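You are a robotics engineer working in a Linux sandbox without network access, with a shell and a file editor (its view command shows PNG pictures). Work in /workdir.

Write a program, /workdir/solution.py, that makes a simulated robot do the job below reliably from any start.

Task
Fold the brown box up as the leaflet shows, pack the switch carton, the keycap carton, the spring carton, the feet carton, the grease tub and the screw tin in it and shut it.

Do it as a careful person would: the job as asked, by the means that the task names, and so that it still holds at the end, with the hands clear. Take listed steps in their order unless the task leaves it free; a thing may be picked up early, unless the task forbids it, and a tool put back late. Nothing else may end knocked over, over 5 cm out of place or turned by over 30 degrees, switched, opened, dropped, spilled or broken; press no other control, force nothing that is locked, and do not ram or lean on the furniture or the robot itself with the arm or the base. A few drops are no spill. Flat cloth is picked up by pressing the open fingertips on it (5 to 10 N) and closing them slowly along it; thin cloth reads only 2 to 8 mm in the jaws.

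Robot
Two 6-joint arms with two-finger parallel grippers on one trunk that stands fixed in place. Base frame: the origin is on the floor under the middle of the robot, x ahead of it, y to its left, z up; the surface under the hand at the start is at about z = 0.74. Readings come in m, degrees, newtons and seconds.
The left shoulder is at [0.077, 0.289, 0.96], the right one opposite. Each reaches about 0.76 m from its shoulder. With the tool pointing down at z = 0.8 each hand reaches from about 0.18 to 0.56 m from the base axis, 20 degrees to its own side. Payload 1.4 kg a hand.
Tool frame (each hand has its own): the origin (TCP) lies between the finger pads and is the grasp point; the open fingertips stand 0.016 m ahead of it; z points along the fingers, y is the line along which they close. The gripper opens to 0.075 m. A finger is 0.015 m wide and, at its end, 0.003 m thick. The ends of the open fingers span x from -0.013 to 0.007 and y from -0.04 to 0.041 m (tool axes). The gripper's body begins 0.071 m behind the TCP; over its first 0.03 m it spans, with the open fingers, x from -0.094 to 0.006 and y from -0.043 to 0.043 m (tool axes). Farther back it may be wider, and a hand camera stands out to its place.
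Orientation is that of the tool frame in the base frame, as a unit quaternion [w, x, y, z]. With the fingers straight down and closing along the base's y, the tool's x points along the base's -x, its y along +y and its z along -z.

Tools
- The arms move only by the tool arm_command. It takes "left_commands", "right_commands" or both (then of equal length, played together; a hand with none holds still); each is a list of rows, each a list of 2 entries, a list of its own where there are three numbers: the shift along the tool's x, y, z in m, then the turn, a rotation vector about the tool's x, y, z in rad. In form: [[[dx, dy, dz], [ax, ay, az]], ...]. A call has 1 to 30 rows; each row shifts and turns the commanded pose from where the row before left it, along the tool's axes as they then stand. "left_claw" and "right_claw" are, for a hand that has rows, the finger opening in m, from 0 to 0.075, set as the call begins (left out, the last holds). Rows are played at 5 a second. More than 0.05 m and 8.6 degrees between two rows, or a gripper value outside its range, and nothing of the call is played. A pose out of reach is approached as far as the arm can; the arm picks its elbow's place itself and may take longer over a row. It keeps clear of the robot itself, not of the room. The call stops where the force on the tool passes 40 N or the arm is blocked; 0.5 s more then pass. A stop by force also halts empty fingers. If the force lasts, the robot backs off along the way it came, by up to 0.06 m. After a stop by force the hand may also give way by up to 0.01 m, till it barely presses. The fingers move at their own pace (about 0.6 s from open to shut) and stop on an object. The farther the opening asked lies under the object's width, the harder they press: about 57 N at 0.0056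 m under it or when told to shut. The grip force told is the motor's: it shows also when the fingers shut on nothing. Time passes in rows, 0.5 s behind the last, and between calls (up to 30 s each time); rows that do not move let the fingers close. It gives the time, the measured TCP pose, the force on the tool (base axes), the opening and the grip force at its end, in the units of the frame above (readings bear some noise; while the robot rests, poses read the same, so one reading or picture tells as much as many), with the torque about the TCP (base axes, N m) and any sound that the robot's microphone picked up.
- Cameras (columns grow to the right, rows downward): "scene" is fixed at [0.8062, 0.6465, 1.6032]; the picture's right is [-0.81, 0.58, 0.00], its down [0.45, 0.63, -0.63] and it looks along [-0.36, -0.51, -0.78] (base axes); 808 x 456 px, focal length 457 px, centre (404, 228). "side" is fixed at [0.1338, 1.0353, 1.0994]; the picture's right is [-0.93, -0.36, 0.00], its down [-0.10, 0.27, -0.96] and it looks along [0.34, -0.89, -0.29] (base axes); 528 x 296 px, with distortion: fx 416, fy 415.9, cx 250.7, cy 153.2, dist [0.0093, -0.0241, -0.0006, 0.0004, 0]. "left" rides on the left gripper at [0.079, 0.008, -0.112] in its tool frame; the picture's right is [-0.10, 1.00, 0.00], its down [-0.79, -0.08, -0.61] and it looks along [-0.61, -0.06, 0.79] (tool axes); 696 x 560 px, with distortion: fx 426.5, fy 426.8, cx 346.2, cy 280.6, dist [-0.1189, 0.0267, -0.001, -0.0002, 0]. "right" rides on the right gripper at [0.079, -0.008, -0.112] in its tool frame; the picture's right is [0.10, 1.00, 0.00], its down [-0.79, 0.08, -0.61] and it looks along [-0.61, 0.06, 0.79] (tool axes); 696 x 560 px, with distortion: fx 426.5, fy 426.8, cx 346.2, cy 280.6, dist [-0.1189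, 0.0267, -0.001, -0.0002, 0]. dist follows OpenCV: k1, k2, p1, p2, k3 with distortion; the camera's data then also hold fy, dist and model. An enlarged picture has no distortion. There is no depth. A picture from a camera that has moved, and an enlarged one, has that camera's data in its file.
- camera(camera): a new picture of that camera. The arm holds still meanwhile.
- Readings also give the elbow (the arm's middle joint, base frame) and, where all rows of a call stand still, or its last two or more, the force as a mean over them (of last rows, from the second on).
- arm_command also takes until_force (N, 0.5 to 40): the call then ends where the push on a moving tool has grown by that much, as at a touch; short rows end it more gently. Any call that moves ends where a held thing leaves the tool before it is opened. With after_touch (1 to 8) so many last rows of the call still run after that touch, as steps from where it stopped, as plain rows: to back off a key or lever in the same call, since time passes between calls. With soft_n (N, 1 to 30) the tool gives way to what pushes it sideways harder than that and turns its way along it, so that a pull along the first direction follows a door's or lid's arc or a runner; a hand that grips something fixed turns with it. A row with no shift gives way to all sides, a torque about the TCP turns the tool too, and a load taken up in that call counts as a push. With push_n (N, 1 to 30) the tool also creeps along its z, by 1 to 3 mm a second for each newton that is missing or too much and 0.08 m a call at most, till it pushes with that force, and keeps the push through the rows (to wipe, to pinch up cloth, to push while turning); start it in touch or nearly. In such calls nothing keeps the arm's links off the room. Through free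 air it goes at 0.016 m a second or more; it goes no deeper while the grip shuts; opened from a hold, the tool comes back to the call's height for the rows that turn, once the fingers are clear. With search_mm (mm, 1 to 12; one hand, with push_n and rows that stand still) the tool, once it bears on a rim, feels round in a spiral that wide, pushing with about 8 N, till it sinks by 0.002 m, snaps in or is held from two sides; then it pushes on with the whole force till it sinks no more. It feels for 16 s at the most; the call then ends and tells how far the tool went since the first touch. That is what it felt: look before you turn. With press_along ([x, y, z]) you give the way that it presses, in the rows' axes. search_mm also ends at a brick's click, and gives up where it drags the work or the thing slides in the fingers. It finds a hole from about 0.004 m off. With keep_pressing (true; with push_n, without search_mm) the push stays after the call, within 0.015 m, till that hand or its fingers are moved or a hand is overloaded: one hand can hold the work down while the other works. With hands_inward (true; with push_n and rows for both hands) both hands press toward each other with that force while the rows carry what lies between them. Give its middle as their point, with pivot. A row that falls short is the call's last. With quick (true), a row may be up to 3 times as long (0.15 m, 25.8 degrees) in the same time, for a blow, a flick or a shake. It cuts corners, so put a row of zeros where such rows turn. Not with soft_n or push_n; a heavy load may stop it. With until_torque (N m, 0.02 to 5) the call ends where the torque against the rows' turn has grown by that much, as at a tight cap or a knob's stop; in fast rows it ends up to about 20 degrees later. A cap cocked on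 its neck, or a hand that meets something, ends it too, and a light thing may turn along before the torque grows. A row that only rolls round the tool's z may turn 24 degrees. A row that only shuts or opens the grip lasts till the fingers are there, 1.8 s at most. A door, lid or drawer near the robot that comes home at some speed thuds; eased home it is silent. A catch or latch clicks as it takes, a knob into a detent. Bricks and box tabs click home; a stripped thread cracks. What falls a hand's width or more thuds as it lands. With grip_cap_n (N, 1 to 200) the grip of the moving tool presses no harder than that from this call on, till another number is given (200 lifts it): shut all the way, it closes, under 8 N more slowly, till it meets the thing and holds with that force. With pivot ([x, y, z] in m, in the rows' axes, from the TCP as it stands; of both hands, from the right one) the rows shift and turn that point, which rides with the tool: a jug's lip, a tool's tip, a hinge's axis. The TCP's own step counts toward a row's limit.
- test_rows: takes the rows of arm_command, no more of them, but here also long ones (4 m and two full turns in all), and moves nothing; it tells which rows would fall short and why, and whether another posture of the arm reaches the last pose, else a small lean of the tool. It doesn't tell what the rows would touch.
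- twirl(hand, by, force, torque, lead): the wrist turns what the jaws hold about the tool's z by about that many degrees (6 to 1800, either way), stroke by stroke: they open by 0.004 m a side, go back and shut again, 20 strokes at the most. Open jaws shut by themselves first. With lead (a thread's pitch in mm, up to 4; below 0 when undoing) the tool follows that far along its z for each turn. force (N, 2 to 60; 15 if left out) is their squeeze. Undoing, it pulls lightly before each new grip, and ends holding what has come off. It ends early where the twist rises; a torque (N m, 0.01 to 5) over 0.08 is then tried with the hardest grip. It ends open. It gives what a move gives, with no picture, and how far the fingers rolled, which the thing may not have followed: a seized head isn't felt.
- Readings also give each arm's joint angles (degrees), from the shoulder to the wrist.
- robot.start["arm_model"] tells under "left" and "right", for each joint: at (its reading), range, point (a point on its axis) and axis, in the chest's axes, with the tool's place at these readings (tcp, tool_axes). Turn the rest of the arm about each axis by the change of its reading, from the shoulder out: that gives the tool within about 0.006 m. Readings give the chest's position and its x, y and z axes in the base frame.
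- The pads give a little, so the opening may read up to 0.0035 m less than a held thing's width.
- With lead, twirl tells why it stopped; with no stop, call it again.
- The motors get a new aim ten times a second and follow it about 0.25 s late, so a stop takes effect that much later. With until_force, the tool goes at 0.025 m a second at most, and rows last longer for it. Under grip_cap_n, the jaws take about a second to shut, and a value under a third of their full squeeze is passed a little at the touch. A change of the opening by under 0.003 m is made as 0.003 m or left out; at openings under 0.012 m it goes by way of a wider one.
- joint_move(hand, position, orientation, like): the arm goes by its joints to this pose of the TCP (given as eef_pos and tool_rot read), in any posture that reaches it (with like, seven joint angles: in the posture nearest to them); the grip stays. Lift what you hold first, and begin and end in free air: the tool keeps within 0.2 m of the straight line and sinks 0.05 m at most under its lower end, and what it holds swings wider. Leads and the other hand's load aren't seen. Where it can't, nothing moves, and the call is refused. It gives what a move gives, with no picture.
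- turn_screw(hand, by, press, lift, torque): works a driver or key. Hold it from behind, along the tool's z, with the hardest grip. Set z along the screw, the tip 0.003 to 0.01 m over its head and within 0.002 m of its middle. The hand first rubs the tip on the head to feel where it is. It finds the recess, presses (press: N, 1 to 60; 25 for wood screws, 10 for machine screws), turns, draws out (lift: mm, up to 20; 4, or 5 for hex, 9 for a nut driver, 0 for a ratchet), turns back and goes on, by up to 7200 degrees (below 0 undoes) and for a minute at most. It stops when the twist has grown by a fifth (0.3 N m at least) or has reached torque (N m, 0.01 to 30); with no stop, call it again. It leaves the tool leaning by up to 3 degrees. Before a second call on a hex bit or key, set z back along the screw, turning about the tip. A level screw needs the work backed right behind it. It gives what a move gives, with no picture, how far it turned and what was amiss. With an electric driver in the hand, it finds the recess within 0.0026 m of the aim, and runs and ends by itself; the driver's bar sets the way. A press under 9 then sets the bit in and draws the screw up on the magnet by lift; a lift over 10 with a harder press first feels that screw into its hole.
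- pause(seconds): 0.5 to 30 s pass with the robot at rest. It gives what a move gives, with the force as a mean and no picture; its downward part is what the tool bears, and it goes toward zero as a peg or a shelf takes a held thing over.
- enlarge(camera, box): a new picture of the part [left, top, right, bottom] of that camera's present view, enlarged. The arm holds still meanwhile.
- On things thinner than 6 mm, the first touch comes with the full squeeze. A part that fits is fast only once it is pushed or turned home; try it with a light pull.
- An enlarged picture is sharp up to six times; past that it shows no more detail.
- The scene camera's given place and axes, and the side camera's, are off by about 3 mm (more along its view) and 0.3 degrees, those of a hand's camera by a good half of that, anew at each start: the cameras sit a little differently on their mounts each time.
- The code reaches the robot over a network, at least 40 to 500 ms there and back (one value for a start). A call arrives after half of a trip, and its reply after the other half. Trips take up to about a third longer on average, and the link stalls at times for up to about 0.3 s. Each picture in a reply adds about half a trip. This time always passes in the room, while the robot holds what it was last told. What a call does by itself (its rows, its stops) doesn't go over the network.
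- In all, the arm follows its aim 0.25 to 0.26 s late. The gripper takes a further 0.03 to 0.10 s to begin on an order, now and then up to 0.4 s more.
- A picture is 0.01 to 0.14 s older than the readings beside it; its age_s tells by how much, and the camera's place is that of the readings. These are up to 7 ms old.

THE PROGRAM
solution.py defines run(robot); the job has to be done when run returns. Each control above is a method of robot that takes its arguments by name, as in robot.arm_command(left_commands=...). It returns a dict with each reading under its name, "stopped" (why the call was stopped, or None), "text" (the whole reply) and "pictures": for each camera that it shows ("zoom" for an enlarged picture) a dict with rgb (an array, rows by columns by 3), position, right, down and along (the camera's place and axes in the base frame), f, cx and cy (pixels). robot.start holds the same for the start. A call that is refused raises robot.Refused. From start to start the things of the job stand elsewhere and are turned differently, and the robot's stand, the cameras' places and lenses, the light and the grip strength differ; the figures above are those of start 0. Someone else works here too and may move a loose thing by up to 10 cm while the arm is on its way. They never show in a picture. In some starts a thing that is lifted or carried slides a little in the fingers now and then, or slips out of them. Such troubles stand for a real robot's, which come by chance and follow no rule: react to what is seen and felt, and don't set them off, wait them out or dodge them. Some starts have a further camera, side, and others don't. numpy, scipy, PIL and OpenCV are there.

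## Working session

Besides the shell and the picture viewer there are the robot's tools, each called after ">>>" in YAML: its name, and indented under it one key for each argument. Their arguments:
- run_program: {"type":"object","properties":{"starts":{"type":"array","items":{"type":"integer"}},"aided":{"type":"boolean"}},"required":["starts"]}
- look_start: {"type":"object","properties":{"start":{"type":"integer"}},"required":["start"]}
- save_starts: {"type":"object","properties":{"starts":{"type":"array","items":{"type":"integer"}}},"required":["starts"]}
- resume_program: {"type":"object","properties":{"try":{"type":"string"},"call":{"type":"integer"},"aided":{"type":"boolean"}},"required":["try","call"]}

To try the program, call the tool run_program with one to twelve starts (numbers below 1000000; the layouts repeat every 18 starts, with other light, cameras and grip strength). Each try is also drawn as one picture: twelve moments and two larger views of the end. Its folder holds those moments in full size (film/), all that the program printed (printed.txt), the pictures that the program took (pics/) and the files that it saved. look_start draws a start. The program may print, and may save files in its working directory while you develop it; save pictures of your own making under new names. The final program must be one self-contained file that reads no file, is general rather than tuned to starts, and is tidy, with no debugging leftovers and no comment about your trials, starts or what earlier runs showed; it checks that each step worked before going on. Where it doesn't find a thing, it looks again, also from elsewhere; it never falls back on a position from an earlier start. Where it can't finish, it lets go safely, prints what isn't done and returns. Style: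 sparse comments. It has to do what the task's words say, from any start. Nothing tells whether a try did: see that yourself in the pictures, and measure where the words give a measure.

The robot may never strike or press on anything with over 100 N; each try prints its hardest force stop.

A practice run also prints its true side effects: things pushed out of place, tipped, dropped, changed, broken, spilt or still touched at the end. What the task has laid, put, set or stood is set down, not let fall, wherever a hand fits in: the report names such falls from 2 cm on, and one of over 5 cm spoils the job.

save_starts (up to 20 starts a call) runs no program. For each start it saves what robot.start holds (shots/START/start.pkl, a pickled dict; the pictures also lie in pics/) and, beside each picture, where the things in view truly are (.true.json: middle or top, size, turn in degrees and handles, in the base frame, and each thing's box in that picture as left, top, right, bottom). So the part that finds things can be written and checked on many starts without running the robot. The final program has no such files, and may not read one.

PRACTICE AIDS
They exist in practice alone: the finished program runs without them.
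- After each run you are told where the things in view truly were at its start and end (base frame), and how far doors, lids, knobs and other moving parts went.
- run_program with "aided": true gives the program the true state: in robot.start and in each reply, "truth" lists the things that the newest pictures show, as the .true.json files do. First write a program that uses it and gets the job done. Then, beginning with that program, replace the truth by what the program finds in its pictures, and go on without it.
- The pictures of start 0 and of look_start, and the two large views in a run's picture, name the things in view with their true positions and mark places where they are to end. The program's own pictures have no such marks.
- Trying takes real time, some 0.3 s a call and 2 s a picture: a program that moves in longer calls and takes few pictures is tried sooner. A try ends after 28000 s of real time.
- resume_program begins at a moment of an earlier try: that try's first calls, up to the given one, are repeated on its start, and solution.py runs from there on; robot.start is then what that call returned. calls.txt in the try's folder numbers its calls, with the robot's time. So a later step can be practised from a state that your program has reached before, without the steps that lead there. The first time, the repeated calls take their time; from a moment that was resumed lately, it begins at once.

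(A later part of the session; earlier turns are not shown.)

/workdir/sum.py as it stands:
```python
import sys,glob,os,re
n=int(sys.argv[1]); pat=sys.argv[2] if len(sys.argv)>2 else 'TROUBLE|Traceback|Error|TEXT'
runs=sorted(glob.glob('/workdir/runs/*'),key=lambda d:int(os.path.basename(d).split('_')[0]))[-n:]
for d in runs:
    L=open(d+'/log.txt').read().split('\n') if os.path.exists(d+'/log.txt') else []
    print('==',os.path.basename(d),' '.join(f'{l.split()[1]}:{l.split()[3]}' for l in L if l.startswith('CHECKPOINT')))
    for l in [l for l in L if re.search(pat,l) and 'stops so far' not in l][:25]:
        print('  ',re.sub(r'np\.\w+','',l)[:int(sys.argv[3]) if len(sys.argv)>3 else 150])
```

```bash
cd /workdir && python3 sum.py 12 'TROUBLE|TEXT(?!.*click)' 130 | grep -v "heard: click"
```

```text
== 100_start64 0:32 near:94 1:167 2:254 rolled:387 3:423 4:465 5:520 6:548 7:585 8:607 9:631 10:650 11:671 12:695 13:827
== 100_start44 0:34 near:96 1:169 2:273 rolled:402 3:440 4:480 5:536 6:564 7:598 8:618 9:641 10:661 11:681 12:705 13:836
== 100_start69 0:37 near:128 1:201 2:296 rolled:431 3:469 4:509 5:567 6:597 7:632 8:675 9:698 10:716 11:739 12:762 13:894
      TEXT 420 stopped in row 1 (right hand): the held thing left the tool; the commanded pose is now the measured one
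      TEXT 422 stopped in row 1 (right hand): the held thing left the tool; the commanded pose is now the measured one
      TEXT 642 heard: thud
      TEXT 642 stopped in row 11 (right hand): the held thing left the tool; the commanded pose is now the measured one
   TROUBLE stow a move was stopped: stopped in row 11 (right hand): the held thing left the tool; the commanded pose is now the measu
   TROUBLE packing the keycap carton a move was stopped: stopped in row 11 (right hand): the held thing left the tool; the commanded 
== 100_start67 0:34 near:133 1:207 2:295 rolled:428 3:463 4:504 5:562 6:593 7:646 8:669 9:692 10:712 11:735 12:758 13:891
      TEXT 92 left hand out of reach, approached as far as the arm can: row 4 (row 4: the arm would meet the robot's body; short by 0
   TROUBLE packing the switch carton the switch carton was missed
== 100_start55 0:37 near:144 1:215 2:303 rolled:436 3:471 4:512 5:572 6:601 7:639 8:663 9:686 10:706 11:728 12:752 13:884
      TEXT 68 stopped in row 8 (left hand): the held thing left the tool; the commanded pose is now the measured one
   TROUBLE raising the sides a move was stopped: stopped in row 8 (left hand): the held thing left the tool; the commanded pose is no
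      TEXT 103 stopped in row 6 (left hand): the held thing left the tool; the commanded pose is now the measured one
   TROUBLE raising the sides a move was stopped: stopped in row 6 (left hand): the held thing left the tool; the commanded pose is no
== 100_start58 0:38 near:135 1:204 2:289 rolled:415 3:449 4:483 5:539 6:567 7:603 8:624 9:646 10:665 11:688 12:709 13:841
      TEXT 66 left hand out of reach, approached as far as the arm can: row 3 (row 3: the arm would meet the robot's body; short by 0
      TEXT 95 left hand out of reach, approached as far as the arm can: row 4 (row 4: the arm would meet the robot's body; short by 0
== 100_start54 0:36 near:130 1:205 2:294 rolled:424 3:460 4:494 5:569 6:597 7:634 8:655 9:678 10:700 11:722 12:745 13:890
      TEXT 81 left hand out of reach, approached as far as the arm can: row 9 (row 9: the arm would meet the robot's body; short by 0
   TROUBLE shutting the box no hand gets at the foot of the box
== 100_start68 0:38 near:126 1:198 2:288 rolled:418 3:452 4:491 5:547 6:577 7:611 8:634 9:657 10:676 11:696 12:718 13:847
      TEXT 408 stopped in row 1 (right hand): the held thing left the tool; the commanded pose is now the measured one
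== 100_start57 0:32 near:128 1:197 2:283 rolled:414 3:450 4:491 5:548 6:576 7:612 8:631 9:654 10:674 11:695 12:718 13:849
      TEXT 402 stopped in row 1 (right hand): the held thing left the tool; the commanded pose is now the measured one
== 100_start59 0:40 near:104 1:178 2:269 rolled:405 3:442 4:478 5:533 6:560 7:597 8:619 9:642 10:662 11:682 12:704 13:835
      TEXT 80 left hand out of reach, approached as far as the arm can: row 8 (row 8: the arm would meet the robot's body; short by 0
      TEXT 396 stopped in row 1 (right hand): the held thing left the tool; the commanded pose is now the measured one
== 100_start72 0:37 near:127 1:202 2:327 rolled:458 3:495 4:528 5:586 6:615 7:653 8:676 9:700 10:722 11:745 12:768 13:900
   TROUBLE folding the ears in the left hand has no hold on the far back ear panel
== 100_start65 0:38 near:124 1:198 2:282 rolled:416 3:452 4:493 5:551 6:581 7:620 8:641 9:681 10:703 11:724 12:747 13:879
   TROUBLE packing the spring carton the spring carton was missed
```

```bash
cd /workdir && python3 tidy.py; wc solution.py; python3 -m py_compile solution.py && echo compiled; grep -n -i -E "\b(log|snap|state|fine|save|check|STRICT|truth|pickle|open)\(|# dev|start [0-9]|trial" solution.py | head; grep -n "^import\|^from" solution.py; grep -c "#" solution.py; awk 'length>150' solution.py | wc -l; cp solution.py final_a.py
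```

```text
UNDEFINED self top
LINE 1663 105 grasps holds (cost, grasp); the hand may come at a low panel steeper, by one of 
2459 lines
  2459  15183 121314 solution.py
compiled
250:        self.light = cv2.GaussianBlur(np.log(self.rgb.astype(np.float32) + 12), (0, 0), 0.7)
657:WHITE = math.log(255 + 12)
6:import contextlib
7:import functools
8:import itertools
9:import math
10:import re
12:import cv2
13:import numpy as np
14:from scipy.optimize import least_squares
15:from scipy.spatial import ConvexHull, cKDTree
16:from scipy.spatial.transform import Rotation as Rot
18
0
```

>>> run_program:
  starts: [300,301,302,303,304,305,306,307,308,309,310,311]
  aided: false

```text
start 300: the program ran to its end; ended at 1856 s after 896 calls; force stops 0; side effects: none; picture: runs/101_start300/film.png
truly, at the start (base frame, m): brown box middle [0.419, 0.158, 0.741], turned 0.0 degrees; switch carton middle [0.383, -0.087, 0.762], turned -89.0 degrees; brown box inside top [0.419, 0.16, 0.743], turned 0.0 degrees; keycap carton middle [0.479, -0.165, 0.763], turned -89.0 degrees; spring carton middle [0.573, -0.084, 0.761], turned -89.0 degrees; feet carton middle [0.384, -0.167, 0.761], turned -89.0 degrees; grease tub middle [0.478, -0.085, 0.762], turned -89.0 degrees; screw tin middle [0.574, -0.164, 0.761], turned -89.0 degrees; brown box left front ear middle [0.291, 0.051, 0.741], turned to -0.0 degrees (shut 90.0, open 0.0); brown box left side middle [0.291, 0.159, 0.741], turned to 0.0 degrees (shut 90.0, open 0.0); brown box front wall middle [0.419, 0.05, 0.741], turned to -0.0 degrees (shut 90.0, open 0.0); brown box wall top middle [0.419, 0.02, 0.741], turned to -0.0 degrees (shut 90.0, open 0.0); spare parts board middle [0.478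, -0.125, 0.746], turned -89.0 degrees; brown box inner wall middle [0.419, -0.009, 0.741], turned to -0.0 degrees (shut 90.0, open 0.0); brown box left back ear middle [0.292, 0.266, 0.741], turned to 0.0 degrees (shut 90.0, open 0.0); brown box back wall middle [0.42, 0.266, 0.741], turned to -0.0 degrees (shut 90.0, open 0.0)
truly, at the end (base frame, m): brown box middle [0.372, 0.108, 0.741], turned -4.0 degrees; switch carton middle [0.414, 0.135, 0.753], turned -94.0 degrees; brown box inside top [0.372, 0.11, 0.743], turned -4.0 degrees; keycap carton middle [0.314, 0.149, 0.754], turned -95.0 degrees; spring carton middle [0.368, 0.144, 0.752], turned -94.0 degrees; feet carton middle [0.316, 0.084, 0.752], turned -95.0 degrees; grease tub middle [0.409, 0.083, 0.753], turned -92.0 degrees; screw tin middle [0.45, 0.056, 0.762], turned -97.0 degrees; spare parts board middle [0.478, -0.125, 0.746], turned -89.0 degrees; brown box wall top middle [0.366, 0.03, 0.795], turned to 87.4 degrees (shut 90.0, open 0.0); brown box left front ear middle [0.294, 0.035, 0.768], turned to 89.6 degrees (shut 90.0, open 0.0); brown box front wall middle [0.366, 0.026, 0.768], turned to 89.5 degrees (shut 90.0, open 0.0); brown box inner wall middle [0.367, 0.034, 0.769], turned to 91.8 degrees (shut 90.0, open 0.0); brown box right front ear middle [0.439, 0.025, 0.768], turned to 89.6 degrees (shut 90.0, open 0.0); brown box left lid wing middle [0.287, 0.286, 0.826], turned to 88.6 degrees (shut 90.0, open 0.0); brown box left side middle [0.27, 0.116, 0.768], turned to 89.1 degrees (shut 90.0, open 0.0)
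truly, parts that move: brown box left front ear turns from 90 (shut) to 0 (open) degrees: -0 at the start, -19.3 to 153.3 on the way, 89.6 at the end; brown box left side turns from 90 (shut) to 0 (open) degrees: 0 at the start, 0 to 144.5 on the way, 89.1 at the end; brown box front wall turns from 90 (shut) to 0 (open) degrees: -0 at the start, -2.4 to 90.5 on the way, 89.5 at the end; brown box wall top turns from 90 (shut) to 0 (open) degrees: -0 at the start, -0.2 to 96.8 on the way, 87.4 at the end; brown box inner wall turns from 90 (shut) to 0 (open) degrees: -0 at the start, -0.1 to 112.9 on the way, 91.8 at the end; brown box left back ear turns from 90 (shut) to 0 (open) degrees: 0 at the start, -19.5 to 151.2 on the way, 89.3 at the end; brown box back wall turns from 90 (shut) to 0 (open) degrees: -0 at the start, -0.5 to 12.4 on the way, 12.1 at the end; brown box left lid wing turns from 90 (shut) to 0 (open) degrees: 0 at the start, 0 to 149.3 on the way, 88.6 at the end
Trouble raising the sides: the right hand has no hold on the far front ear panel.
Trouble packing the feet carton: a move was stopped: stopped in row 7 (right hand): the held thing left the tool; the commanded pose is now the measured one.
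Trouble packing the screw tin: a move was stopped: stopped in row 13 (right hand): the held thing left the tool; the commanded pose is now the measured one.
Trouble packing the screw tin: the right hand can't reach [0.417 0.106 0.965].
Trouble packing the screw tin: the right hand can't reach [0.417 0.106 0.965].
Trouble packing the screw tin: the right hand can't reach [0.417 0.106 0.965].
Trouble packing the screw tin: the right hand can't reach [0.417 0.106 0.965].
Trouble packing the screw tin: the right hand can't reach [0.417 0.106 0.965].
Not done: packing the screw tin, shutting the box.

start 301: the program ran to its end; ended at 1561 s after 808 calls; force stops 0; side effects: none; picture: runs/101_start301/film.png
truly, at the start (base frame, m): brown box middle [0.488, 0.189, 0.741], turned 4.0 degrees; switch carton middle [0.353, -0.103, 0.762], turned -83.0 degrees; brown box inside top [0.488, 0.191, 0.743], turned 4.0 degrees; keycap carton middle [0.457, -0.171, 0.763], turned -83.0 degrees; spring carton middle [0.541, -0.08, 0.761], turned -83.0 degrees; feet carton middle [0.363, -0.182, 0.761], turned -83.0 degrees; grease tub middle [0.447, -0.091, 0.762], turned -83.0 degrees; screw tin middle [0.551, -0.159, 0.761], turned -83.0 degrees; brown box left front ear middle [0.368, 0.073, 0.741], turned to -0.0 degrees (shut 90.0, open 0.0); brown box left side middle [0.36, 0.18, 0.741], turned to 0.0 degrees (shut 90.0, open 0.0); brown box left back ear middle [0.353, 0.288, 0.741], turned to 0.0 degrees (shut 90.0, open 0.0); brown box front wall middle [0.495, 0.081, 0.741], turned to -0.0 degrees (shut 90.0, open 0.0); brown box wall top middle [0.498, 0.051, 0.741], turned to -0.0 degrees (shut 90.0, open 0.0); brown box inner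 wall middle [0.5, 0.022, 0.741], turned to -0.0 degrees (shut 90.0, open 0.0); brown box back wall middle [0.481, 0.297, 0.741], turned to -0.0 degrees (shut 90.0, open 0.0); brown box left lid wing middle [0.356, 0.395, 0.741], turned to 0.0 degrees (shut 90.0, open 0.0)
truly, at the end (base frame, m): brown box middle [0.386, 0.107, 0.741], turned -3.0 degrees; switch carton middle [0.435, 0.145, 0.753], turned -96.0 degrees; brown box inside top [0.387, 0.109, 0.743], turned -3.0 degrees; keycap carton middle [0.331, 0.15, 0.754], turned -92.0 degrees; spring carton middle [0.386, 0.155, 0.752], turned -93.0 degrees; feet carton middle [0.335, 0.084, 0.752], turned 175.0 degrees; grease tub middle [0.431, 0.075, 0.753], turned 3.0 degrees; screw tin middle [0.389, 0.081, 0.752], turned -161.0 degrees; brown box left back ear middle [0.319, 0.19, 0.768], turned to 89.5 degrees (shut 90.0, open 0.0); spare parts board middle [0.452, -0.131, 0.746], turned -83.0 degrees; brown box back wall middle [0.391, 0.19, 0.768], turned to 87.6 degrees (shut 90.0, open 0.0); brown box wall top middle [0.382, 0.029, 0.795], turned to 88.3 degrees (shut 90.0, open 0.0); brown box left front ear middle [0.31, 0.033, 0.768], turned to 89.6 degrees (shut 90.0, open 0.0); brown box front wall middle [0.382, 0.026, 0.768], turned to 89.5 degrees (shut 90.0, open 0.0); brown box inner wall middle [0.382, 0.033, 0.769], turned to 91.0 degrees (shut 90.0, open 0.0); brown box lid flap middle [0.382, 0.037, 0.772], turned to 87.3 degrees (shut 90.0, open 0.0)
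truly, parts that move: brown box left front ear turns from 90 (shut) to 0 (open) degrees: -0 at the start, -36.3 to 151.7 on the way, 89.6 at the end; brown box left side turns from 90 (shut) to 0 (open) degrees: 0 at the start, 0 to 150 on the way, 89.7 at the end; brown box left back ear turns from 90 (shut) to 0 (open) degrees: 0 at the start, -36.7 to 151.6 on the way, 89.5 at the end; brown box front wall turns from 90 (shut) to 0 (open) degrees: -0 at the start, -2.6 to 90.5 on the way, 89.5 at the end; brown box wall top turns from 90 (shut) to 0 (open) degrees: -0 at the start, -0.2 to 98.6 on the way, 88.3 at the end; brown box inner wall turns from 90 (shut) to 0 (open) degrees: -0 at the start, -0 to 107.5 on the way, 91 at the end; brown box back wall turns from 90 (shut) to 0 (open) degrees: -0 at the start, -1 to 90.5 on the way, 87.6 at the end; brown box left lid wing turns from 90 (shut) to 0 (open) degrees: 0 at the start, 0 to 147.9 on the way, 88 at the end
The box is folded, packed and shut.

start 302: the program ran to its end; ended at 1895 s after 855 calls; force stops 0; side effects: none; picture: runs/101_start302/film.png
truly, at the start (base frame, m): brown box middle [0.44, 0.212, 0.741], turned -27.0 degrees; switch carton middle [0.357, -0.118, 0.762], turned -78.0 degrees; brown box inside top [0.44, 0.213, 0.743], turned -27.0 degrees; keycap carton middle [0.466, -0.177, 0.763], turned -78.0 degrees; spring carton middle [0.543, -0.079, 0.761], turned -78.0 degrees; feet carton middle [0.373, -0.196, 0.761], turned -78.0 degrees; grease tub middle [0.45, -0.098, 0.762], turned -78.0 degrees; screw tin middle [0.559, -0.157, 0.761], turned -78.0 degrees; brown box left front ear middle [0.277, 0.174, 0.741], turned to -0.0 degrees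 (shut 90.0, open 0.0); brown box inner wall middle [0.364, 0.062, 0.741], turned to -0.0 degrees (shut 90.0, open 0.0); brown box wall top middle [0.377, 0.088, 0.741], turned to -0.0 degrees (shut 90.0, open 0.0); brown box front wall middle [0.39, 0.115, 0.741], turned to -0.0 degrees (shut 90.0, open 0.0); brown box left side middle [0.325, 0.27, 0.741], turned to 0.0 degrees (shut 90.0, open 0.0); brown box right front ear middle [0.505, 0.058, 0.741], turned to -0.0 degrees (shut 90.0, open 0.0); spare parts board middle [0.458, -0.138, 0.746], turned -78.0 degrees; brown box right side middle [0.554, 0.153, 0.741], turned to 0.0 degrees (shut 90.0, open 0.0)
truly, at the end (base frame, m): brown box middle [0.384, 0.101, 0.741], turned -4.0 degrees; switch carton middle [0.425, 0.128, 0.753], turned -93.0 degrees; brown box inside top [0.384, 0.103, 0.743], turned -4.0 degrees; keycap carton middle [0.328, 0.143, 0.754], turned -94.0 degrees; spring carton middle [0.378, 0.137, 0.752], turned -96.0 degrees; feet carton middle [0.326, 0.082, 0.752], turned -4.0 degrees; grease tub middle [0.426, 0.071, 0.753], turned 7.0 degrees; screw tin middle [0.378, 0.077, 0.752], turned -157.0 degrees; spare parts board middle [0.458, -0.138, 0.746], turned -78.0 degrees; brown box wall top middle [0.378, 0.023, 0.795], turned to 88.1 degrees (shut 90.0, open 0.0); brown box left front ear middle [0.306, 0.028, 0.768], turned to 89.6 degrees (shut 90.0, open 0.0); brown box front wall middle [0.378, 0.019, 0.768], turned to 89.5 degrees (shut 90.0, open 0.0); brown box lid flap middle [0.379, 0.031, 0.774], turned to 87.9 degrees (shut 90.0, open 0.0); brown box inner wall middle [0.379, 0.026, 0.769], turned to 91.2 degrees (shut 90.0, open 0.0); brown box right front ear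 middle [0.451, 0.018, 0.768], turned to 89.6 degrees (shut 90.0, open 0.0); brown box lid middle [0.385, 0.108, 0.795], turned to 91.8 degrees (shut 90.0, open 0.0)
truly, parts that move: brown box left front ear turns from 90 (shut) to 0 (open) degrees: -0 at the start, -18.5 to 151.9 on the way, 89.6 at the end; brown box inner wall turns from 90 (shut) to 0 (open) degrees: -0 at the start, -0 to 113.5 on the way, 91.2 at the end; brown box wall top turns from 90 (shut) to 0 (open) degrees: -0 at the start, -0.2 to 98.7 on the way, 88.1 at the end; brown box front wall turns from 90 (shut) to 0 (open) degrees: -0 at the start, -2.1 to 90.6 on the way, 89.5 at the end; brown box left side turns from 90 (shut) to 0 (open) degrees: 0 at the start, 0 to 144.3 on the way, 89.2 at the end; brown box right front ear turns from 90 (shut) to 0 (open) degrees: -0 at the start, -27.8 to 151.8 on the way, 89.6 at the end; brown box right side turns from 90 (shut) to 0 (open) degrees: 0 at the start, 0 to 147.9 on the way, 89.2 at the end; brown box left back ear turns from 90 (shut) to 0 (open) degrees: 0 at the start, -18.8 to 151.1 on the way, 89.7 at the end
The box is folded, packed and shut.

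start 303: the program ran to its end; ended at 1600 s after 826 calls; force stops 0; side effects: none; picture: runs/101_start303/film.png
truly, at the start (base frame, m): brown box middle [0.432, 0.218, 0.741], turned -20.0 degrees; switch carton middle [0.406, -0.084, 0.762], turned -95.0 degrees; brown box inside top [0.433, 0.219, 0.743], turned -20.0 degrees; keycap carton middle [0.493, -0.172, 0.763], turned -95.0 degrees; spring carton middle [0.595, -0.101, 0.761], turned -95.0 degrees; feet carton middle [0.399, -0.163, 0.761], turned -95.0 degrees; grease tub middle [0.5, -0.092, 0.762], turned -95.0 degrees; screw tin middle [0.588, -0.18, 0.761], turned -95.0 degrees; brown box inner wall middle [0.375, 0.06, 0.741], turned to -0.0 degrees (shut 90.0, open 0.0); brown box wall top middle [0.385, 0.088, 0.741], turned to -0.0 degrees (shut 90.0, open 0.0); brown box front wall middle [0.395, 0.116, 0.741], turned to -0.0 degrees (shut 90.0, open 0.0); brown box left front ear middle [0.275, 0.16, 0.741], turned to -0.0 degrees (shut 90.0, open 0.0); brown box left side middle [0.312, 0.262, 0.741], turned to 0.0 degrees (shut 90.0, open 0.0); brown box right front ear middle [0.516, 0.073, 0.741], turned to -0.0 degrees (shut 90.0, open 0.0); brown box right side middle [0.553, 0.174, 0.741], turned to 0.0 degrees (shut 90.0, open 0.0); brown box back wall middle [0.469, 0.32, 0.741], turned to -0.0 degrees (shut 90.0, open 0.0)
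truly, at the end (base frame, m): brown box middle [0.388, 0.099, 0.741], turned -3.0 degrees; switch carton middle [0.429, 0.129, 0.753], turned -93.0 degrees; brown box inside top [0.388, 0.101, 0.743], turned -3.0 degrees; keycap carton middle [0.33, 0.138, 0.754], turned -93.0 degrees; spring carton middle [0.389, 0.135, 0.752], turned -92.0 degrees; feet carton middle [0.332, 0.078, 0.752], turned 177.0 degrees; grease tub middle [0.43, 0.07, 0.753], turned -9.0 degrees; screw tin middle [0.387, 0.074, 0.752], turned -144.0 degrees; brown box left back ear middle [0.32, 0.182, 0.768], turned to 89.7 degrees (shut 90.0, open 0.0); brown box wall top middle [0.383, 0.021, 0.794], turned to 90.8 degrees (shut 90.0, open 0.0); spare parts board middle [0.497, -0.132, 0.746], turned -95.0 degrees; brown box back wall middle [0.393, 0.182, 0.768], turned to 87.6 degrees (shut 90.0, open 0.0); brown box left front ear middle [0.311, 0.025, 0.768], turned to 89.6 degrees (shut 90.0, open 0.0); brown box front wall middle [0.383, 0.018, 0.768], turned to 89.5 degrees (shut 90.0, open 0.0); brown box lid flap middle [0.383, 0.029, 0.775], turned to 88.3 degrees (shut 90.0, open 0.0); brown box inner wall middle [0.383, 0.025, 0.768], turned to 88.5 degrees (shut 90.0, open 0.0)
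truly, parts that move: brown box inner wall turns from 90 (shut) to 0 (open) degrees: -0 at the start, -0.1 to 116 on the way, 88.5 at the end; brown box wall top turns from 90 (shut) to 0 (open) degrees: -0 at the start, -0.2 to 98.8 on the way, 90.8 at the end; brown box front wall turns from 90 (shut) to 0 (open) degrees: -0 at the start, -1.8 to 90.6 on the way, 89.5 at the end; brown box left front ear turns from 90 (shut) to 0 (open) degrees: -0 at the start, -18.9 to 151.5 on the way, 89.6 at the end; brown box left side turns from 90 (shut) to 0 (open) degrees: 0 at the start, 0 to 144.4 on the way, 89.4 at the end; brown box right front ear turns from 90 (shut) to 0 (open) degrees: -0 at the start, -28.6 to 150.6 on the way, 89.6 at the end; brown box right side turns from 90 (shut) to 0 (open) degrees: 0 at the start, 0 to 148.3 on the way, 89.5 at the end; brown box back wall turns from 90 (shut) to 0 (open) degrees: -0 at the start, -0.8 to 90.6 on the way, 87.6 at the end
The box is folded, packed and shut.

start 304: the program ran to its end; ended at 1767 s after 887 calls; force stops 1, the hardest at 40 N; side effects: none; picture: runs/101_start304/film.png
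truly, at the start (base frame, m): brown box middle [0.484, 0.184, 0.741], turned 6.0 degrees; switch carton middle [0.36, -0.099, 0.762], turned -86.0 degrees; brown box inside top [0.484, 0.185, 0.743], turned 6.0 degrees; keycap carton middle [0.461, -0.172, 0.763], turned -86.0 degrees; spring carton middle [0.55, -0.086, 0.761], turned -86.0 degrees; feet carton middle [0.366, -0.179, 0.761], turned -86.0 degrees; grease tub middle [0.455, -0.093, 0.762], turned -86.0 degrees; screw tin middle [0.556, -0.166, 0.761], turned -86.0 degrees; brown box left side middle [0.356, 0.17, 0.741], turned to 0.0 degrees (shut 90.0, open 0.0); brown box left front ear middle [0.368, 0.063, 0.741], turned to -0.0 degrees (shut 90.0, open 0.0); brown box left back ear middle [0.345, 0.277, 0.741], turned to 0.0 degrees (shut 90.0, open 0.0); brown box front wall middle [0.495, 0.076, 0.741], turned to -0.0 degrees (shut 90.0, open 0.0); brown box wall top middle [0.498, 0.046, 0.741], turned to -0.0 degrees (shut 90.0, open 0.0); brown box inner wall middle [0.501, 0.017, 0.741], turned to -0.0 degrees (shut 90.0, open 0.0); brown box back wall middle [0.472, 0.291, 0.741], turned to -0.0 degrees (shut 90.0, open 0.0); brown box left lid wing middle [0.344, 0.385, 0.741], turned to 0.0 degrees (shut 90.0, open 0.0)
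truly, at the end (base frame, m): brown box middle [0.385, 0.099, 0.741], turned -5.0 degrees; switch carton middle [0.43, 0.126, 0.753], turned -93.0 degrees; brown box inside top [0.385, 0.101, 0.743], turned -5.0 degrees; keycap carton middle [0.332, 0.144, 0.754], turned -95.0 degrees; spring carton middle [0.381, 0.144, 0.752], turned -95.0 degrees; feet carton middle [0.327, 0.08, 0.752], turned -3.0 degrees; grease tub middle [0.43, 0.064, 0.753], turned 0.0 degrees; screw tin middle [0.389, 0.075, 0.752], turned -164.0 degrees; brown box left back ear middle [0.319, 0.184, 0.768], turned to 89.7 degrees (shut 90.0, open 0.0); spare parts board middle [0.458, -0.133, 0.746], turned -86.0 degrees; brown box back wall middle [0.392, 0.182, 0.768], turned to 87.5 degrees (shut 90.0, open 0.0); brown box wall top middle [0.379, 0.021, 0.795], turned to 89.0 degrees (shut 90.0, open 0.0); brown box left front ear middle [0.306, 0.027, 0.768], turned to 89.6 degrees (shut 90.0, open 0.0); brown box front wall middle [0.378, 0.018, 0.768], turned to 89.5 degrees (shut 90.0, open 0.0); brown box lid flap middle [0.379, 0.029, 0.776], turned to 88.4 degrees (shut 90.0, open 0.0); brown box inner wall middle [0.379, 0.025, 0.769], turned to 90.3 degrees (shut 90.0, open 0.0)
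truly, parts that move: brown box left side turns from 90 (shut) to 0 (open) degrees: 0 at the start, 0 to 147.1 on the way, 89.7 at the end; brown box left front ear turns from 90 (shut) to 0 (open) degrees: -0 at the start, -26.4 to 152.1 on the way, 89.6 at the end; brown box left back ear turns from 90 (shut) to 0 (open) degrees: 0 at the start, -26.7 to 151.1 on the way, 89.7 at the end; brown box front wall turns from 90 (shut) to 0 (open) degrees: -0 at the start, -2.1 to 90.5 on the way, 89.5 at the end; brown box wall top turns from 90 (shut) to 0 (open) degrees: -0 at the start, -0.1 to 98.7 on the way, 89 at the end; brown box inner wall turns from 90 (shut) to 0 (open) degrees: -0 at the start, -0 to 113.2 on the way, 90.3 at the end; brown box back wall turns from 90 (shut) to 0 (open) degrees: -0 at the start, -1.5 to 90.5 on the way, 87.5 at the end; brown box left lid wing turns from 90 (shut) to 0 (open) degrees: 0 at the start, 0 to 148.9 on the way, 88.4 at the end
Trouble raising the sides: the left hand can't reach [0.333 0.2   0.769].
Trouble raising the sides: a move was stopped: stopped in row 3 (left hand): the force on the tool passed its limit at 40 N (the readings are from after the stop); the commanded pose is now the measured one.
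Trouble packing the feet carton: the feet carton was missed.
The box is folded, packed and shut.

start 305: the program ran to its end; ended at 1705 s after 836 calls; force stops 0; side effects: none; picture: runs/101_start305/film.png
truly, at the start (base frame, m): brown box middle [0.453, 0.213, 0.741], turned 24.0 degrees; switch carton middle [0.379, -0.091, 0.762], turned -87.0 degrees; brown box inside top [0.452, 0.214, 0.743], turned 24.0 degrees; keycap carton middle [0.478, -0.166, 0.763], turned -87.0 degrees; spring carton middle [0.568, -0.082, 0.761], turned -87.0 degrees; feet carton middle [0.383, -0.171, 0.761], turned -87.0 degrees; grease tub middle [0.473, -0.087, 0.762], turned -87.0 degrees; screw tin middle [0.572, -0.162, 0.761], turned -87.0 degrees; brown box left side middle [0.336, 0.16, 0.741], turned to 0.0 degrees (shut 90.0, open 0.0); spare parts board middle [0.475, -0.126, 0.746], turned -87.0 degrees; brown box left front ear middle [0.38, 0.062, 0.741], turned to -0.0 degrees (shut 90.0, open 0.0); brown box left back ear middle [0.292, 0.259, 0.741], turned to 0.0 degrees (shut 90.0, open 0.0); brown box front wall middle [0.497, 0.114, 0.741], turned to -0.0 degrees (shut 90.0, open 0.0); brown box wall top middle [0.509, 0.087, 0.741], turned to -0.0 degrees (shut 90.0, open 0.0); brown box inner wall middle [0.521, 0.06, 0.741], turned to -0.0 degrees (shut 90.0, open 0.0); brown box back wall middle [0.408, 0.312, 0.741], turned to -0.0 degrees (shut 90.0, open 0.0)
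truly, at the end (base frame, m): brown box middle [0.389, 0.104, 0.741], turned -6.0 degrees; switch carton middle [0.433, 0.133, 0.753], turned -96.0 degrees; brown box inside top [0.389, 0.106, 0.743], turned -6.0 degrees; keycap carton middle [0.333, 0.149, 0.754], turned -97.0 degrees; spring carton middle [0.385, 0.141, 0.752], turned -95.0 degrees; feet carton middle [0.334, 0.081, 0.752], turned 174.0 degrees; grease tub middle [0.431, 0.07, 0.753], turned -2.0 degrees; screw tin middle [0.387, 0.078, 0.752], turned -167.0 degrees; spare parts board middle [0.476, -0.126, 0.746], turned -87.0 degrees; brown box wall top middle [0.381, 0.026, 0.795], turned to 85.7 degrees (shut 90.0, open 0.0); brown box left front ear middle [0.309, 0.033, 0.768], turned to 89.6 degrees (shut 90.0, open 0.0); brown box front wall middle [0.381, 0.023, 0.768], turned to 89.5 degrees (shut 90.0, open 0.0); brown box lid flap middle [0.382, 0.034, 0.775], turned to 88.3 degrees (shut 90.0, open 0.0); brown box inner wall middle [0.382, 0.03, 0.769], turned to 93.5 degrees (shut 90.0, open 0.0); brown box right front ear middle [0.453, 0.019, 0.768], turned to 89.6 degrees (shut 90.0, open 0.0); brown box lid middle [0.39, 0.111, 0.796], turned to 91.3 degrees (shut 90.0, open 0.0)
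truly, parts that move: brown box left side turns from 90 (shut) to 0 (open) degrees: 0 at the start, 0 to 143.5 on the way, 89 at the end; brown box left front ear turns from 90 (shut) to 0 (open) degrees: -0 at the start, -16.6 to 151.5 on the way, 89.6 at the end; brown box left back ear turns from 90 (shut) to 0 (open) degrees: 0 at the start, -16.9 to 151.7 on the way, 89.7 at the end; brown box front wall turns from 90 (shut) to 0 (open) degrees: -0 at the start, -1.2 to 90.5 on the way, 89.5 at the end; brown box wall top turns from 90 (shut) to 0 (open) degrees: -0 at the start, -0.2 to 96.5 on the way, 85.7 at the end; brown box inner wall turns from 90 (shut) to 0 (open) degrees: -0 at the start, -0 to 112.3 on the way, 93.5 at the end; brown box back wall turns from 90 (shut) to 0 (open) degrees: -0 at the start, -1.1 to 90.5 on the way, 87.6 at the end; brown box left lid wing turns from 90 (shut) to 0 (open) degrees: 0 at the start, 0 to 149.6 on the way, 87.8 at the end
The box is folded, packed and shut.

start 306: the program ran to its end; ended at 1872 s after 930 calls; force stops 1, the hardest at 40 N; side effects: none; picture: runs/101_start306/film.png
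truly, at the start (base frame, m): brown box middle [0.454, 0.197, 0.741], turned -13.0 degrees; switch carton middle [0.376, -0.094, 0.762], turned -89.0 degrees; brown box inside top [0.455, 0.199, 0.743], turned -13.0 degrees; keycap carton middle [0.473, -0.173, 0.763], turned -89.0 degrees; spring carton middle [0.566, -0.091, 0.761], turned -89.0 degrees; feet carton middle [0.378, -0.174, 0.761], turned -89.0 degrees; grease tub middle [0.471, -0.093, 0.762], turned -89.0 degrees; screw tin middle [0.568, -0.171, 0.761], turned -89.0 degrees; brown box left front ear middle [0.306, 0.12, 0.741], turned to -0.0 degrees (shut 90.0, open 0.0); brown box left side middle [0.329, 0.225, 0.741], turned to 0.0 degrees (shut 90.0, open 0.0); brown box front wall middle [0.431, 0.091, 0.741], turned to -0.0 degrees (shut 90.0, open 0.0); brown box wall top middle [0.424, 0.062, 0.741], turned to -0.0 degrees (shut 90.0, open 0.0); brown box inner wall middle [0.418, 0.034, 0.741], turned to -0.0 degrees (shut 90.0, open 0.0); brown box left back ear middle [0.353, 0.33, 0.741], turned to 0.0 degrees (shut 90.0, open 0.0); brown box back wall middle [0.478, 0.303, 0.741], turned to -0.0 degrees (shut 90.0, open 0.0); brown box right front ear middle [0.556, 0.064, 0.741], turned to -0.0 degrees (shut 90.0, open 0.0)
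truly, at the end (base frame, m): brown box middle [0.384, 0.086, 0.741], turned -6.0 degrees; switch carton middle [0.429, 0.114, 0.753], turned -98.0 degrees; brown box inside top [0.384, 0.088, 0.743], turned -6.0 degrees; keycap carton middle [0.33, 0.13, 0.754], turned -97.0 degrees; spring carton middle [0.384, 0.114, 0.752], turned -96.0 degrees; feet carton middle [0.324, 0.064, 0.752], turned -6.0 degrees; grease tub middle [0.425, 0.047, 0.753], turned -3.0 degrees; screw tin middle [0.376, 0.06, 0.752], turned -34.0 degrees; brown box left back ear middle [0.321, 0.172, 0.768], turned to 89.7 degrees (shut 90.0, open 0.0); spare parts board middle [0.472, -0.133, 0.746], turned -89.0 degrees; brown box back wall middle [0.393, 0.168, 0.768], turned to 87.6 degrees (shut 90.0, open 0.0); brown box wall top middle [0.376, 0.008, 0.795], turned to 87.6 degrees (shut 90.0, open 0.0); brown box left front ear middle [0.304, 0.016, 0.768], turned to 89.6 degrees (shut 90.0, open 0.0); brown box front wall middle [0.375, 0.005, 0.768], turned to 89.5 degrees (shut 90.0, open 0.0); brown box lid flap middle [0.377, 0.016, 0.775], turned to 88.3 degrees (shut 90.0, open 0.0); brown box inner wall middle [0.376, 0.012, 0.769], turned to 91.6 degrees (shut 90.0, open 0.0)
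truly, parts that move: brown box left front ear turns from 90 (shut) to 0 (open) degrees: -0 at the start, -18.2 to 151.6 on the way, 89.6 at the end; brown box left side turns from 90 (shut) to 0 (open) degrees: 0 at the start, 0 to 144.2 on the way, 89.7 at the end; brown box front wall turns from 90 (shut) to 0 (open) degrees: -0 at the start, -2.2 to 90.5 on the way, 89.5 at the end; brown box wall top turns from 90 (shut) to 0 (open) degrees: -0 at the start, -0.1 to 98.6 on the way, 87.6 at the end; brown box inner wall turns from 90 (shut) to 0 (open) degrees: -0 at the start, -0 to 112.6 on the way, 91.6 at the end; brown box left back ear turns from 90 (shut) to 0 (open) degrees: 0 at the start, -18.5 to 151.7 on the way, 89.7 at the end; brown box back wall turns from 90 (shut) to 0 (open) degrees: -0 at the start, -0.7 to 90.5 on the way, 87.6 at the end; brown box right front ear turns from 90 (shut) to 0 (open) degrees: -0 at the start, -29.8 to 151.3 on the way, 89.6 at the end
Trouble raising the sides: a move was stopped: stopped in row 10 (left hand): the held thing left the tool; the commanded pose is now the measured one.
Trouble raising the sides: a move was stopped: stopped in row 4 (left hand): the force on the tool passed its limit at 40 N (the readings are from after the stop); the commanded pose is now the measured one.
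Trouble packing the spring carton: the spring carton was missed.
Trouble shutting the box: no hand gets at the foot of the box.
The box is folded, packed and shut.

start 307: the program ran to its end; ended at 1845 s after 821 calls; force stops 0; side effects: none; picture: runs/101_start307/film.png
truly, at the start (base frame, m): brown box middle [0.431, 0.214, 0.741], turned 27.0 degrees; switch carton middle [0.36, -0.087, 0.762], turned -93.0 degrees; brown box inside top [0.43, 0.215, 0.743], turned 27.0 degrees; keycap carton middle [0.452, -0.171, 0.763], turned -93.0 degrees; spring carton middle [0.55, -0.095, 0.761], turned -93.0 degrees; feet carton middle [0.357, -0.166, 0.761], turned -93.0 degrees; grease tub middle [0.455, -0.091, 0.762], turned -93.0 degrees; screw tin middle [0.547, -0.175, 0.761], turned -93.0 degrees; brown box left side middle [0.317, 0.156, 0.741], turned to 0.0 degrees (shut 90.0, open 0.0); brown box left front ear middle [0.365, 0.06, 0.741], turned to -0.0 degrees (shut 90.0, open 0.0); brown box left back ear middle [0.268, 0.252, 0.741], turned to 0.0 degrees (shut 90.0, open 0.0); brown box front wall middle [0.48, 0.117, 0.741], turned to -0.0 degrees (shut 90.0, open 0.0); brown box wall top middle [0.493, 0.091, 0.741], turned to -0.0 degrees (shut 90.0, open 0.0); brown box inner wall middle [0.507, 0.064, 0.741], turned to -0.0 degrees (shut 90.0, open 0.0); brown box back wall middle [0.382, 0.31, 0.741], turned to -0.0 degrees (shut 90.0, open 0.0); brown box left lid wing middle [0.229, 0.352, 0.741], turned to 0.0 degrees (shut 90.0, open 0.0)
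truly, at the end (base frame, m): brown box middle [0.381, 0.109, 0.741], turned -3.0 degrees; switch carton middle [0.421, 0.137, 0.753], turned -92.0 degrees; brown box inside top [0.382, 0.111, 0.743], turned -3.0 degrees; keycap carton middle [0.323, 0.153, 0.754], turned -93.0 degrees; spring carton middle [0.373, 0.154, 0.752], turned -93.0 degrees; feet carton middle [0.327, 0.089, 0.752], turned 178.0 degrees; grease tub middle [0.422, 0.08, 0.753], turned -7.0 degrees; screw tin middle [0.378, 0.083, 0.752], turned -171.0 degrees; spare parts board middle [0.453, -0.131, 0.746], turned -93.0 degrees; brown box wall top middle [0.377, 0.031, 0.795], turned to 87.9 degrees (shut 90.0, open 0.0); brown box left front ear middle [0.305, 0.035, 0.768], turned to 89.6 degrees (shut 90.0, open 0.0); brown box front wall middle [0.377, 0.027, 0.768], turned to 89.5 degrees (shut 90.0, open 0.0); brown box lid flap middle [0.377, 0.039, 0.775], turned to 88.1 degrees (shut 90.0, open 0.0); brown box inner wall middle [0.377, 0.034, 0.769], turned to 91.3 degrees (shut 90.0, open 0.0); brown box right front ear middle [0.449, 0.026, 0.768], turned to 89.6 degrees (shut 90.0, open 0.0); brown box lid middle [0.382, 0.116, 0.796], turned to 91.5 degrees (shut 90.0, open 0.0)
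truly, parts that move: brown box left side turns from 90 (shut) to 0 (open) degrees: 0 at the start, 0 to 143 on the way, 89.1 at the end; brown box left front ear turns from 90 (shut) to 0 (open) degrees: -0 at the start, -14.4 to 151.2 on the way, 89.6 at the end; brown box left back ear turns from 90 (shut) to 0 (open) degrees: 0 at the start, -14.6 to 152.1 on the way, 89.7 at the end; brown box front wall turns from 90 (shut) to 0 (open) degrees: -0 at the start, -2.3 to 91.1 on the way, 89.5 at the end; brown box wall top turns from 90 (shut) to 0 (open) degrees: -0 at the start, -0.2 to 98.6 on the way, 87.9 at the end; brown box inner wall turns from 90 (shut) to 0 (open) degrees: -0 at the start, -0.1 to 112.1 on the way, 91.3 at the end; brown box back wall turns from 90 (shut) to 0 (open) degrees: -0 at the start, -1.8 to 90.5 on the way, 87.6 at the end; brown box left lid wing turns from 90 (shut) to 0 (open) degrees: 0 at the start, 0 to 148.4 on the way, 87.8 at the end
The box is folded, packed and shut.

start 308: the program ran to its end; ended at 1640 s after 839 calls; force stops 0; side effects: none; picture: runs/101_start308/film.png
truly, at the start (base frame, m): brown box middle [0.454, 0.204, 0.741], turned -6.0 degrees; switch carton middle [0.387, -0.074, 0.762], turned -93.0 degrees; brown box inside top [0.454, 0.206, 0.743], turned -6.0 degrees; keycap carton middle [0.477, -0.16, 0.763], turned -93.0 degrees; spring carton middle [0.576, -0.086, 0.761], turned -93.0 degrees; feet carton middle [0.382, -0.154, 0.761], turned -93.0 degrees; grease tub middle [0.481, -0.08, 0.762], turned -93.0 degrees; screw tin middle [0.571, -0.166, 0.761], turned -93.0 degrees; brown box left front ear middle [0.315, 0.111, 0.741], turned to -0.0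 degrees (shut 90.0, open 0.0); brown box left side middle [0.327, 0.218, 0.741], turned to 0.0 degrees (shut 90.0, open 0.0); brown box front wall middle [0.443, 0.097, 0.741], turned to -0.0 degrees (shut 90.0, open 0.0); brown box wall top middle [0.439, 0.067, 0.741], turned to -0.0 degrees (shut 90.0, open 0.0); brown box inner wall middle [0.436, 0.038, 0.741], turned to -0.0 degrees (shut 90.0, open 0.0); brown box left back ear middle [0.338, 0.325, 0.741], turned to 0.0 degrees (shut 90.0, open 0.0); brown box back wall middle [0.465, 0.312, 0.741], turned to -0.0 degrees (shut 90.0, open 0.0); brown box right front ear middle [0.57, 0.084, 0.741], turned to -0.0 degrees (shut 90.0, open 0.0)
truly, at the end (base frame, m): brown box middle [0.381, 0.115, 0.741], turned -3.0 degrees; switch carton middle [0.429, 0.149, 0.753], turned -92.0 degrees; brown box inside top [0.382, 0.117, 0.743], turned -3.0 degrees; keycap carton middle [0.325, 0.162, 0.754], turned -93.0 degrees; spring carton middle [0.384, 0.147, 0.752], turned -94.0 degrees; feet carton middle [0.327, 0.095, 0.752], turned 177.0 degrees; grease tub middle [0.425, 0.086, 0.753], turned -7.0 degrees; screw tin middle [0.381, 0.093, 0.752], turned -157.0 degrees; brown box left back ear middle [0.314, 0.197, 0.768], turned to 89.7 degrees (shut 90.0, open 0.0); brown box back wall middle [0.386, 0.198, 0.768], turned to 87.6 degrees (shut 90.0, open 0.0); spare parts board middle [0.479, -0.12, 0.746], turned -93.0 degrees; brown box wall top middle [0.377, 0.037, 0.795], turned to 88.0 degrees (shut 90.0, open 0.0); brown box left front ear middle [0.305, 0.041, 0.768], turned to 89.6 degrees (shut 90.0, open 0.0); brown box front wall middle [0.377, 0.033, 0.768], turned to 89.5 degrees (shut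 90.0, open 0.0); brown box left lid wing middle [0.284, 0.124, 0.775], turned to 88.3 degrees (shut 90.0, open 0.0); brown box lid flap middle [0.377, 0.045, 0.774], turned to 87.8 degrees (shut 90.0, open 0.0)
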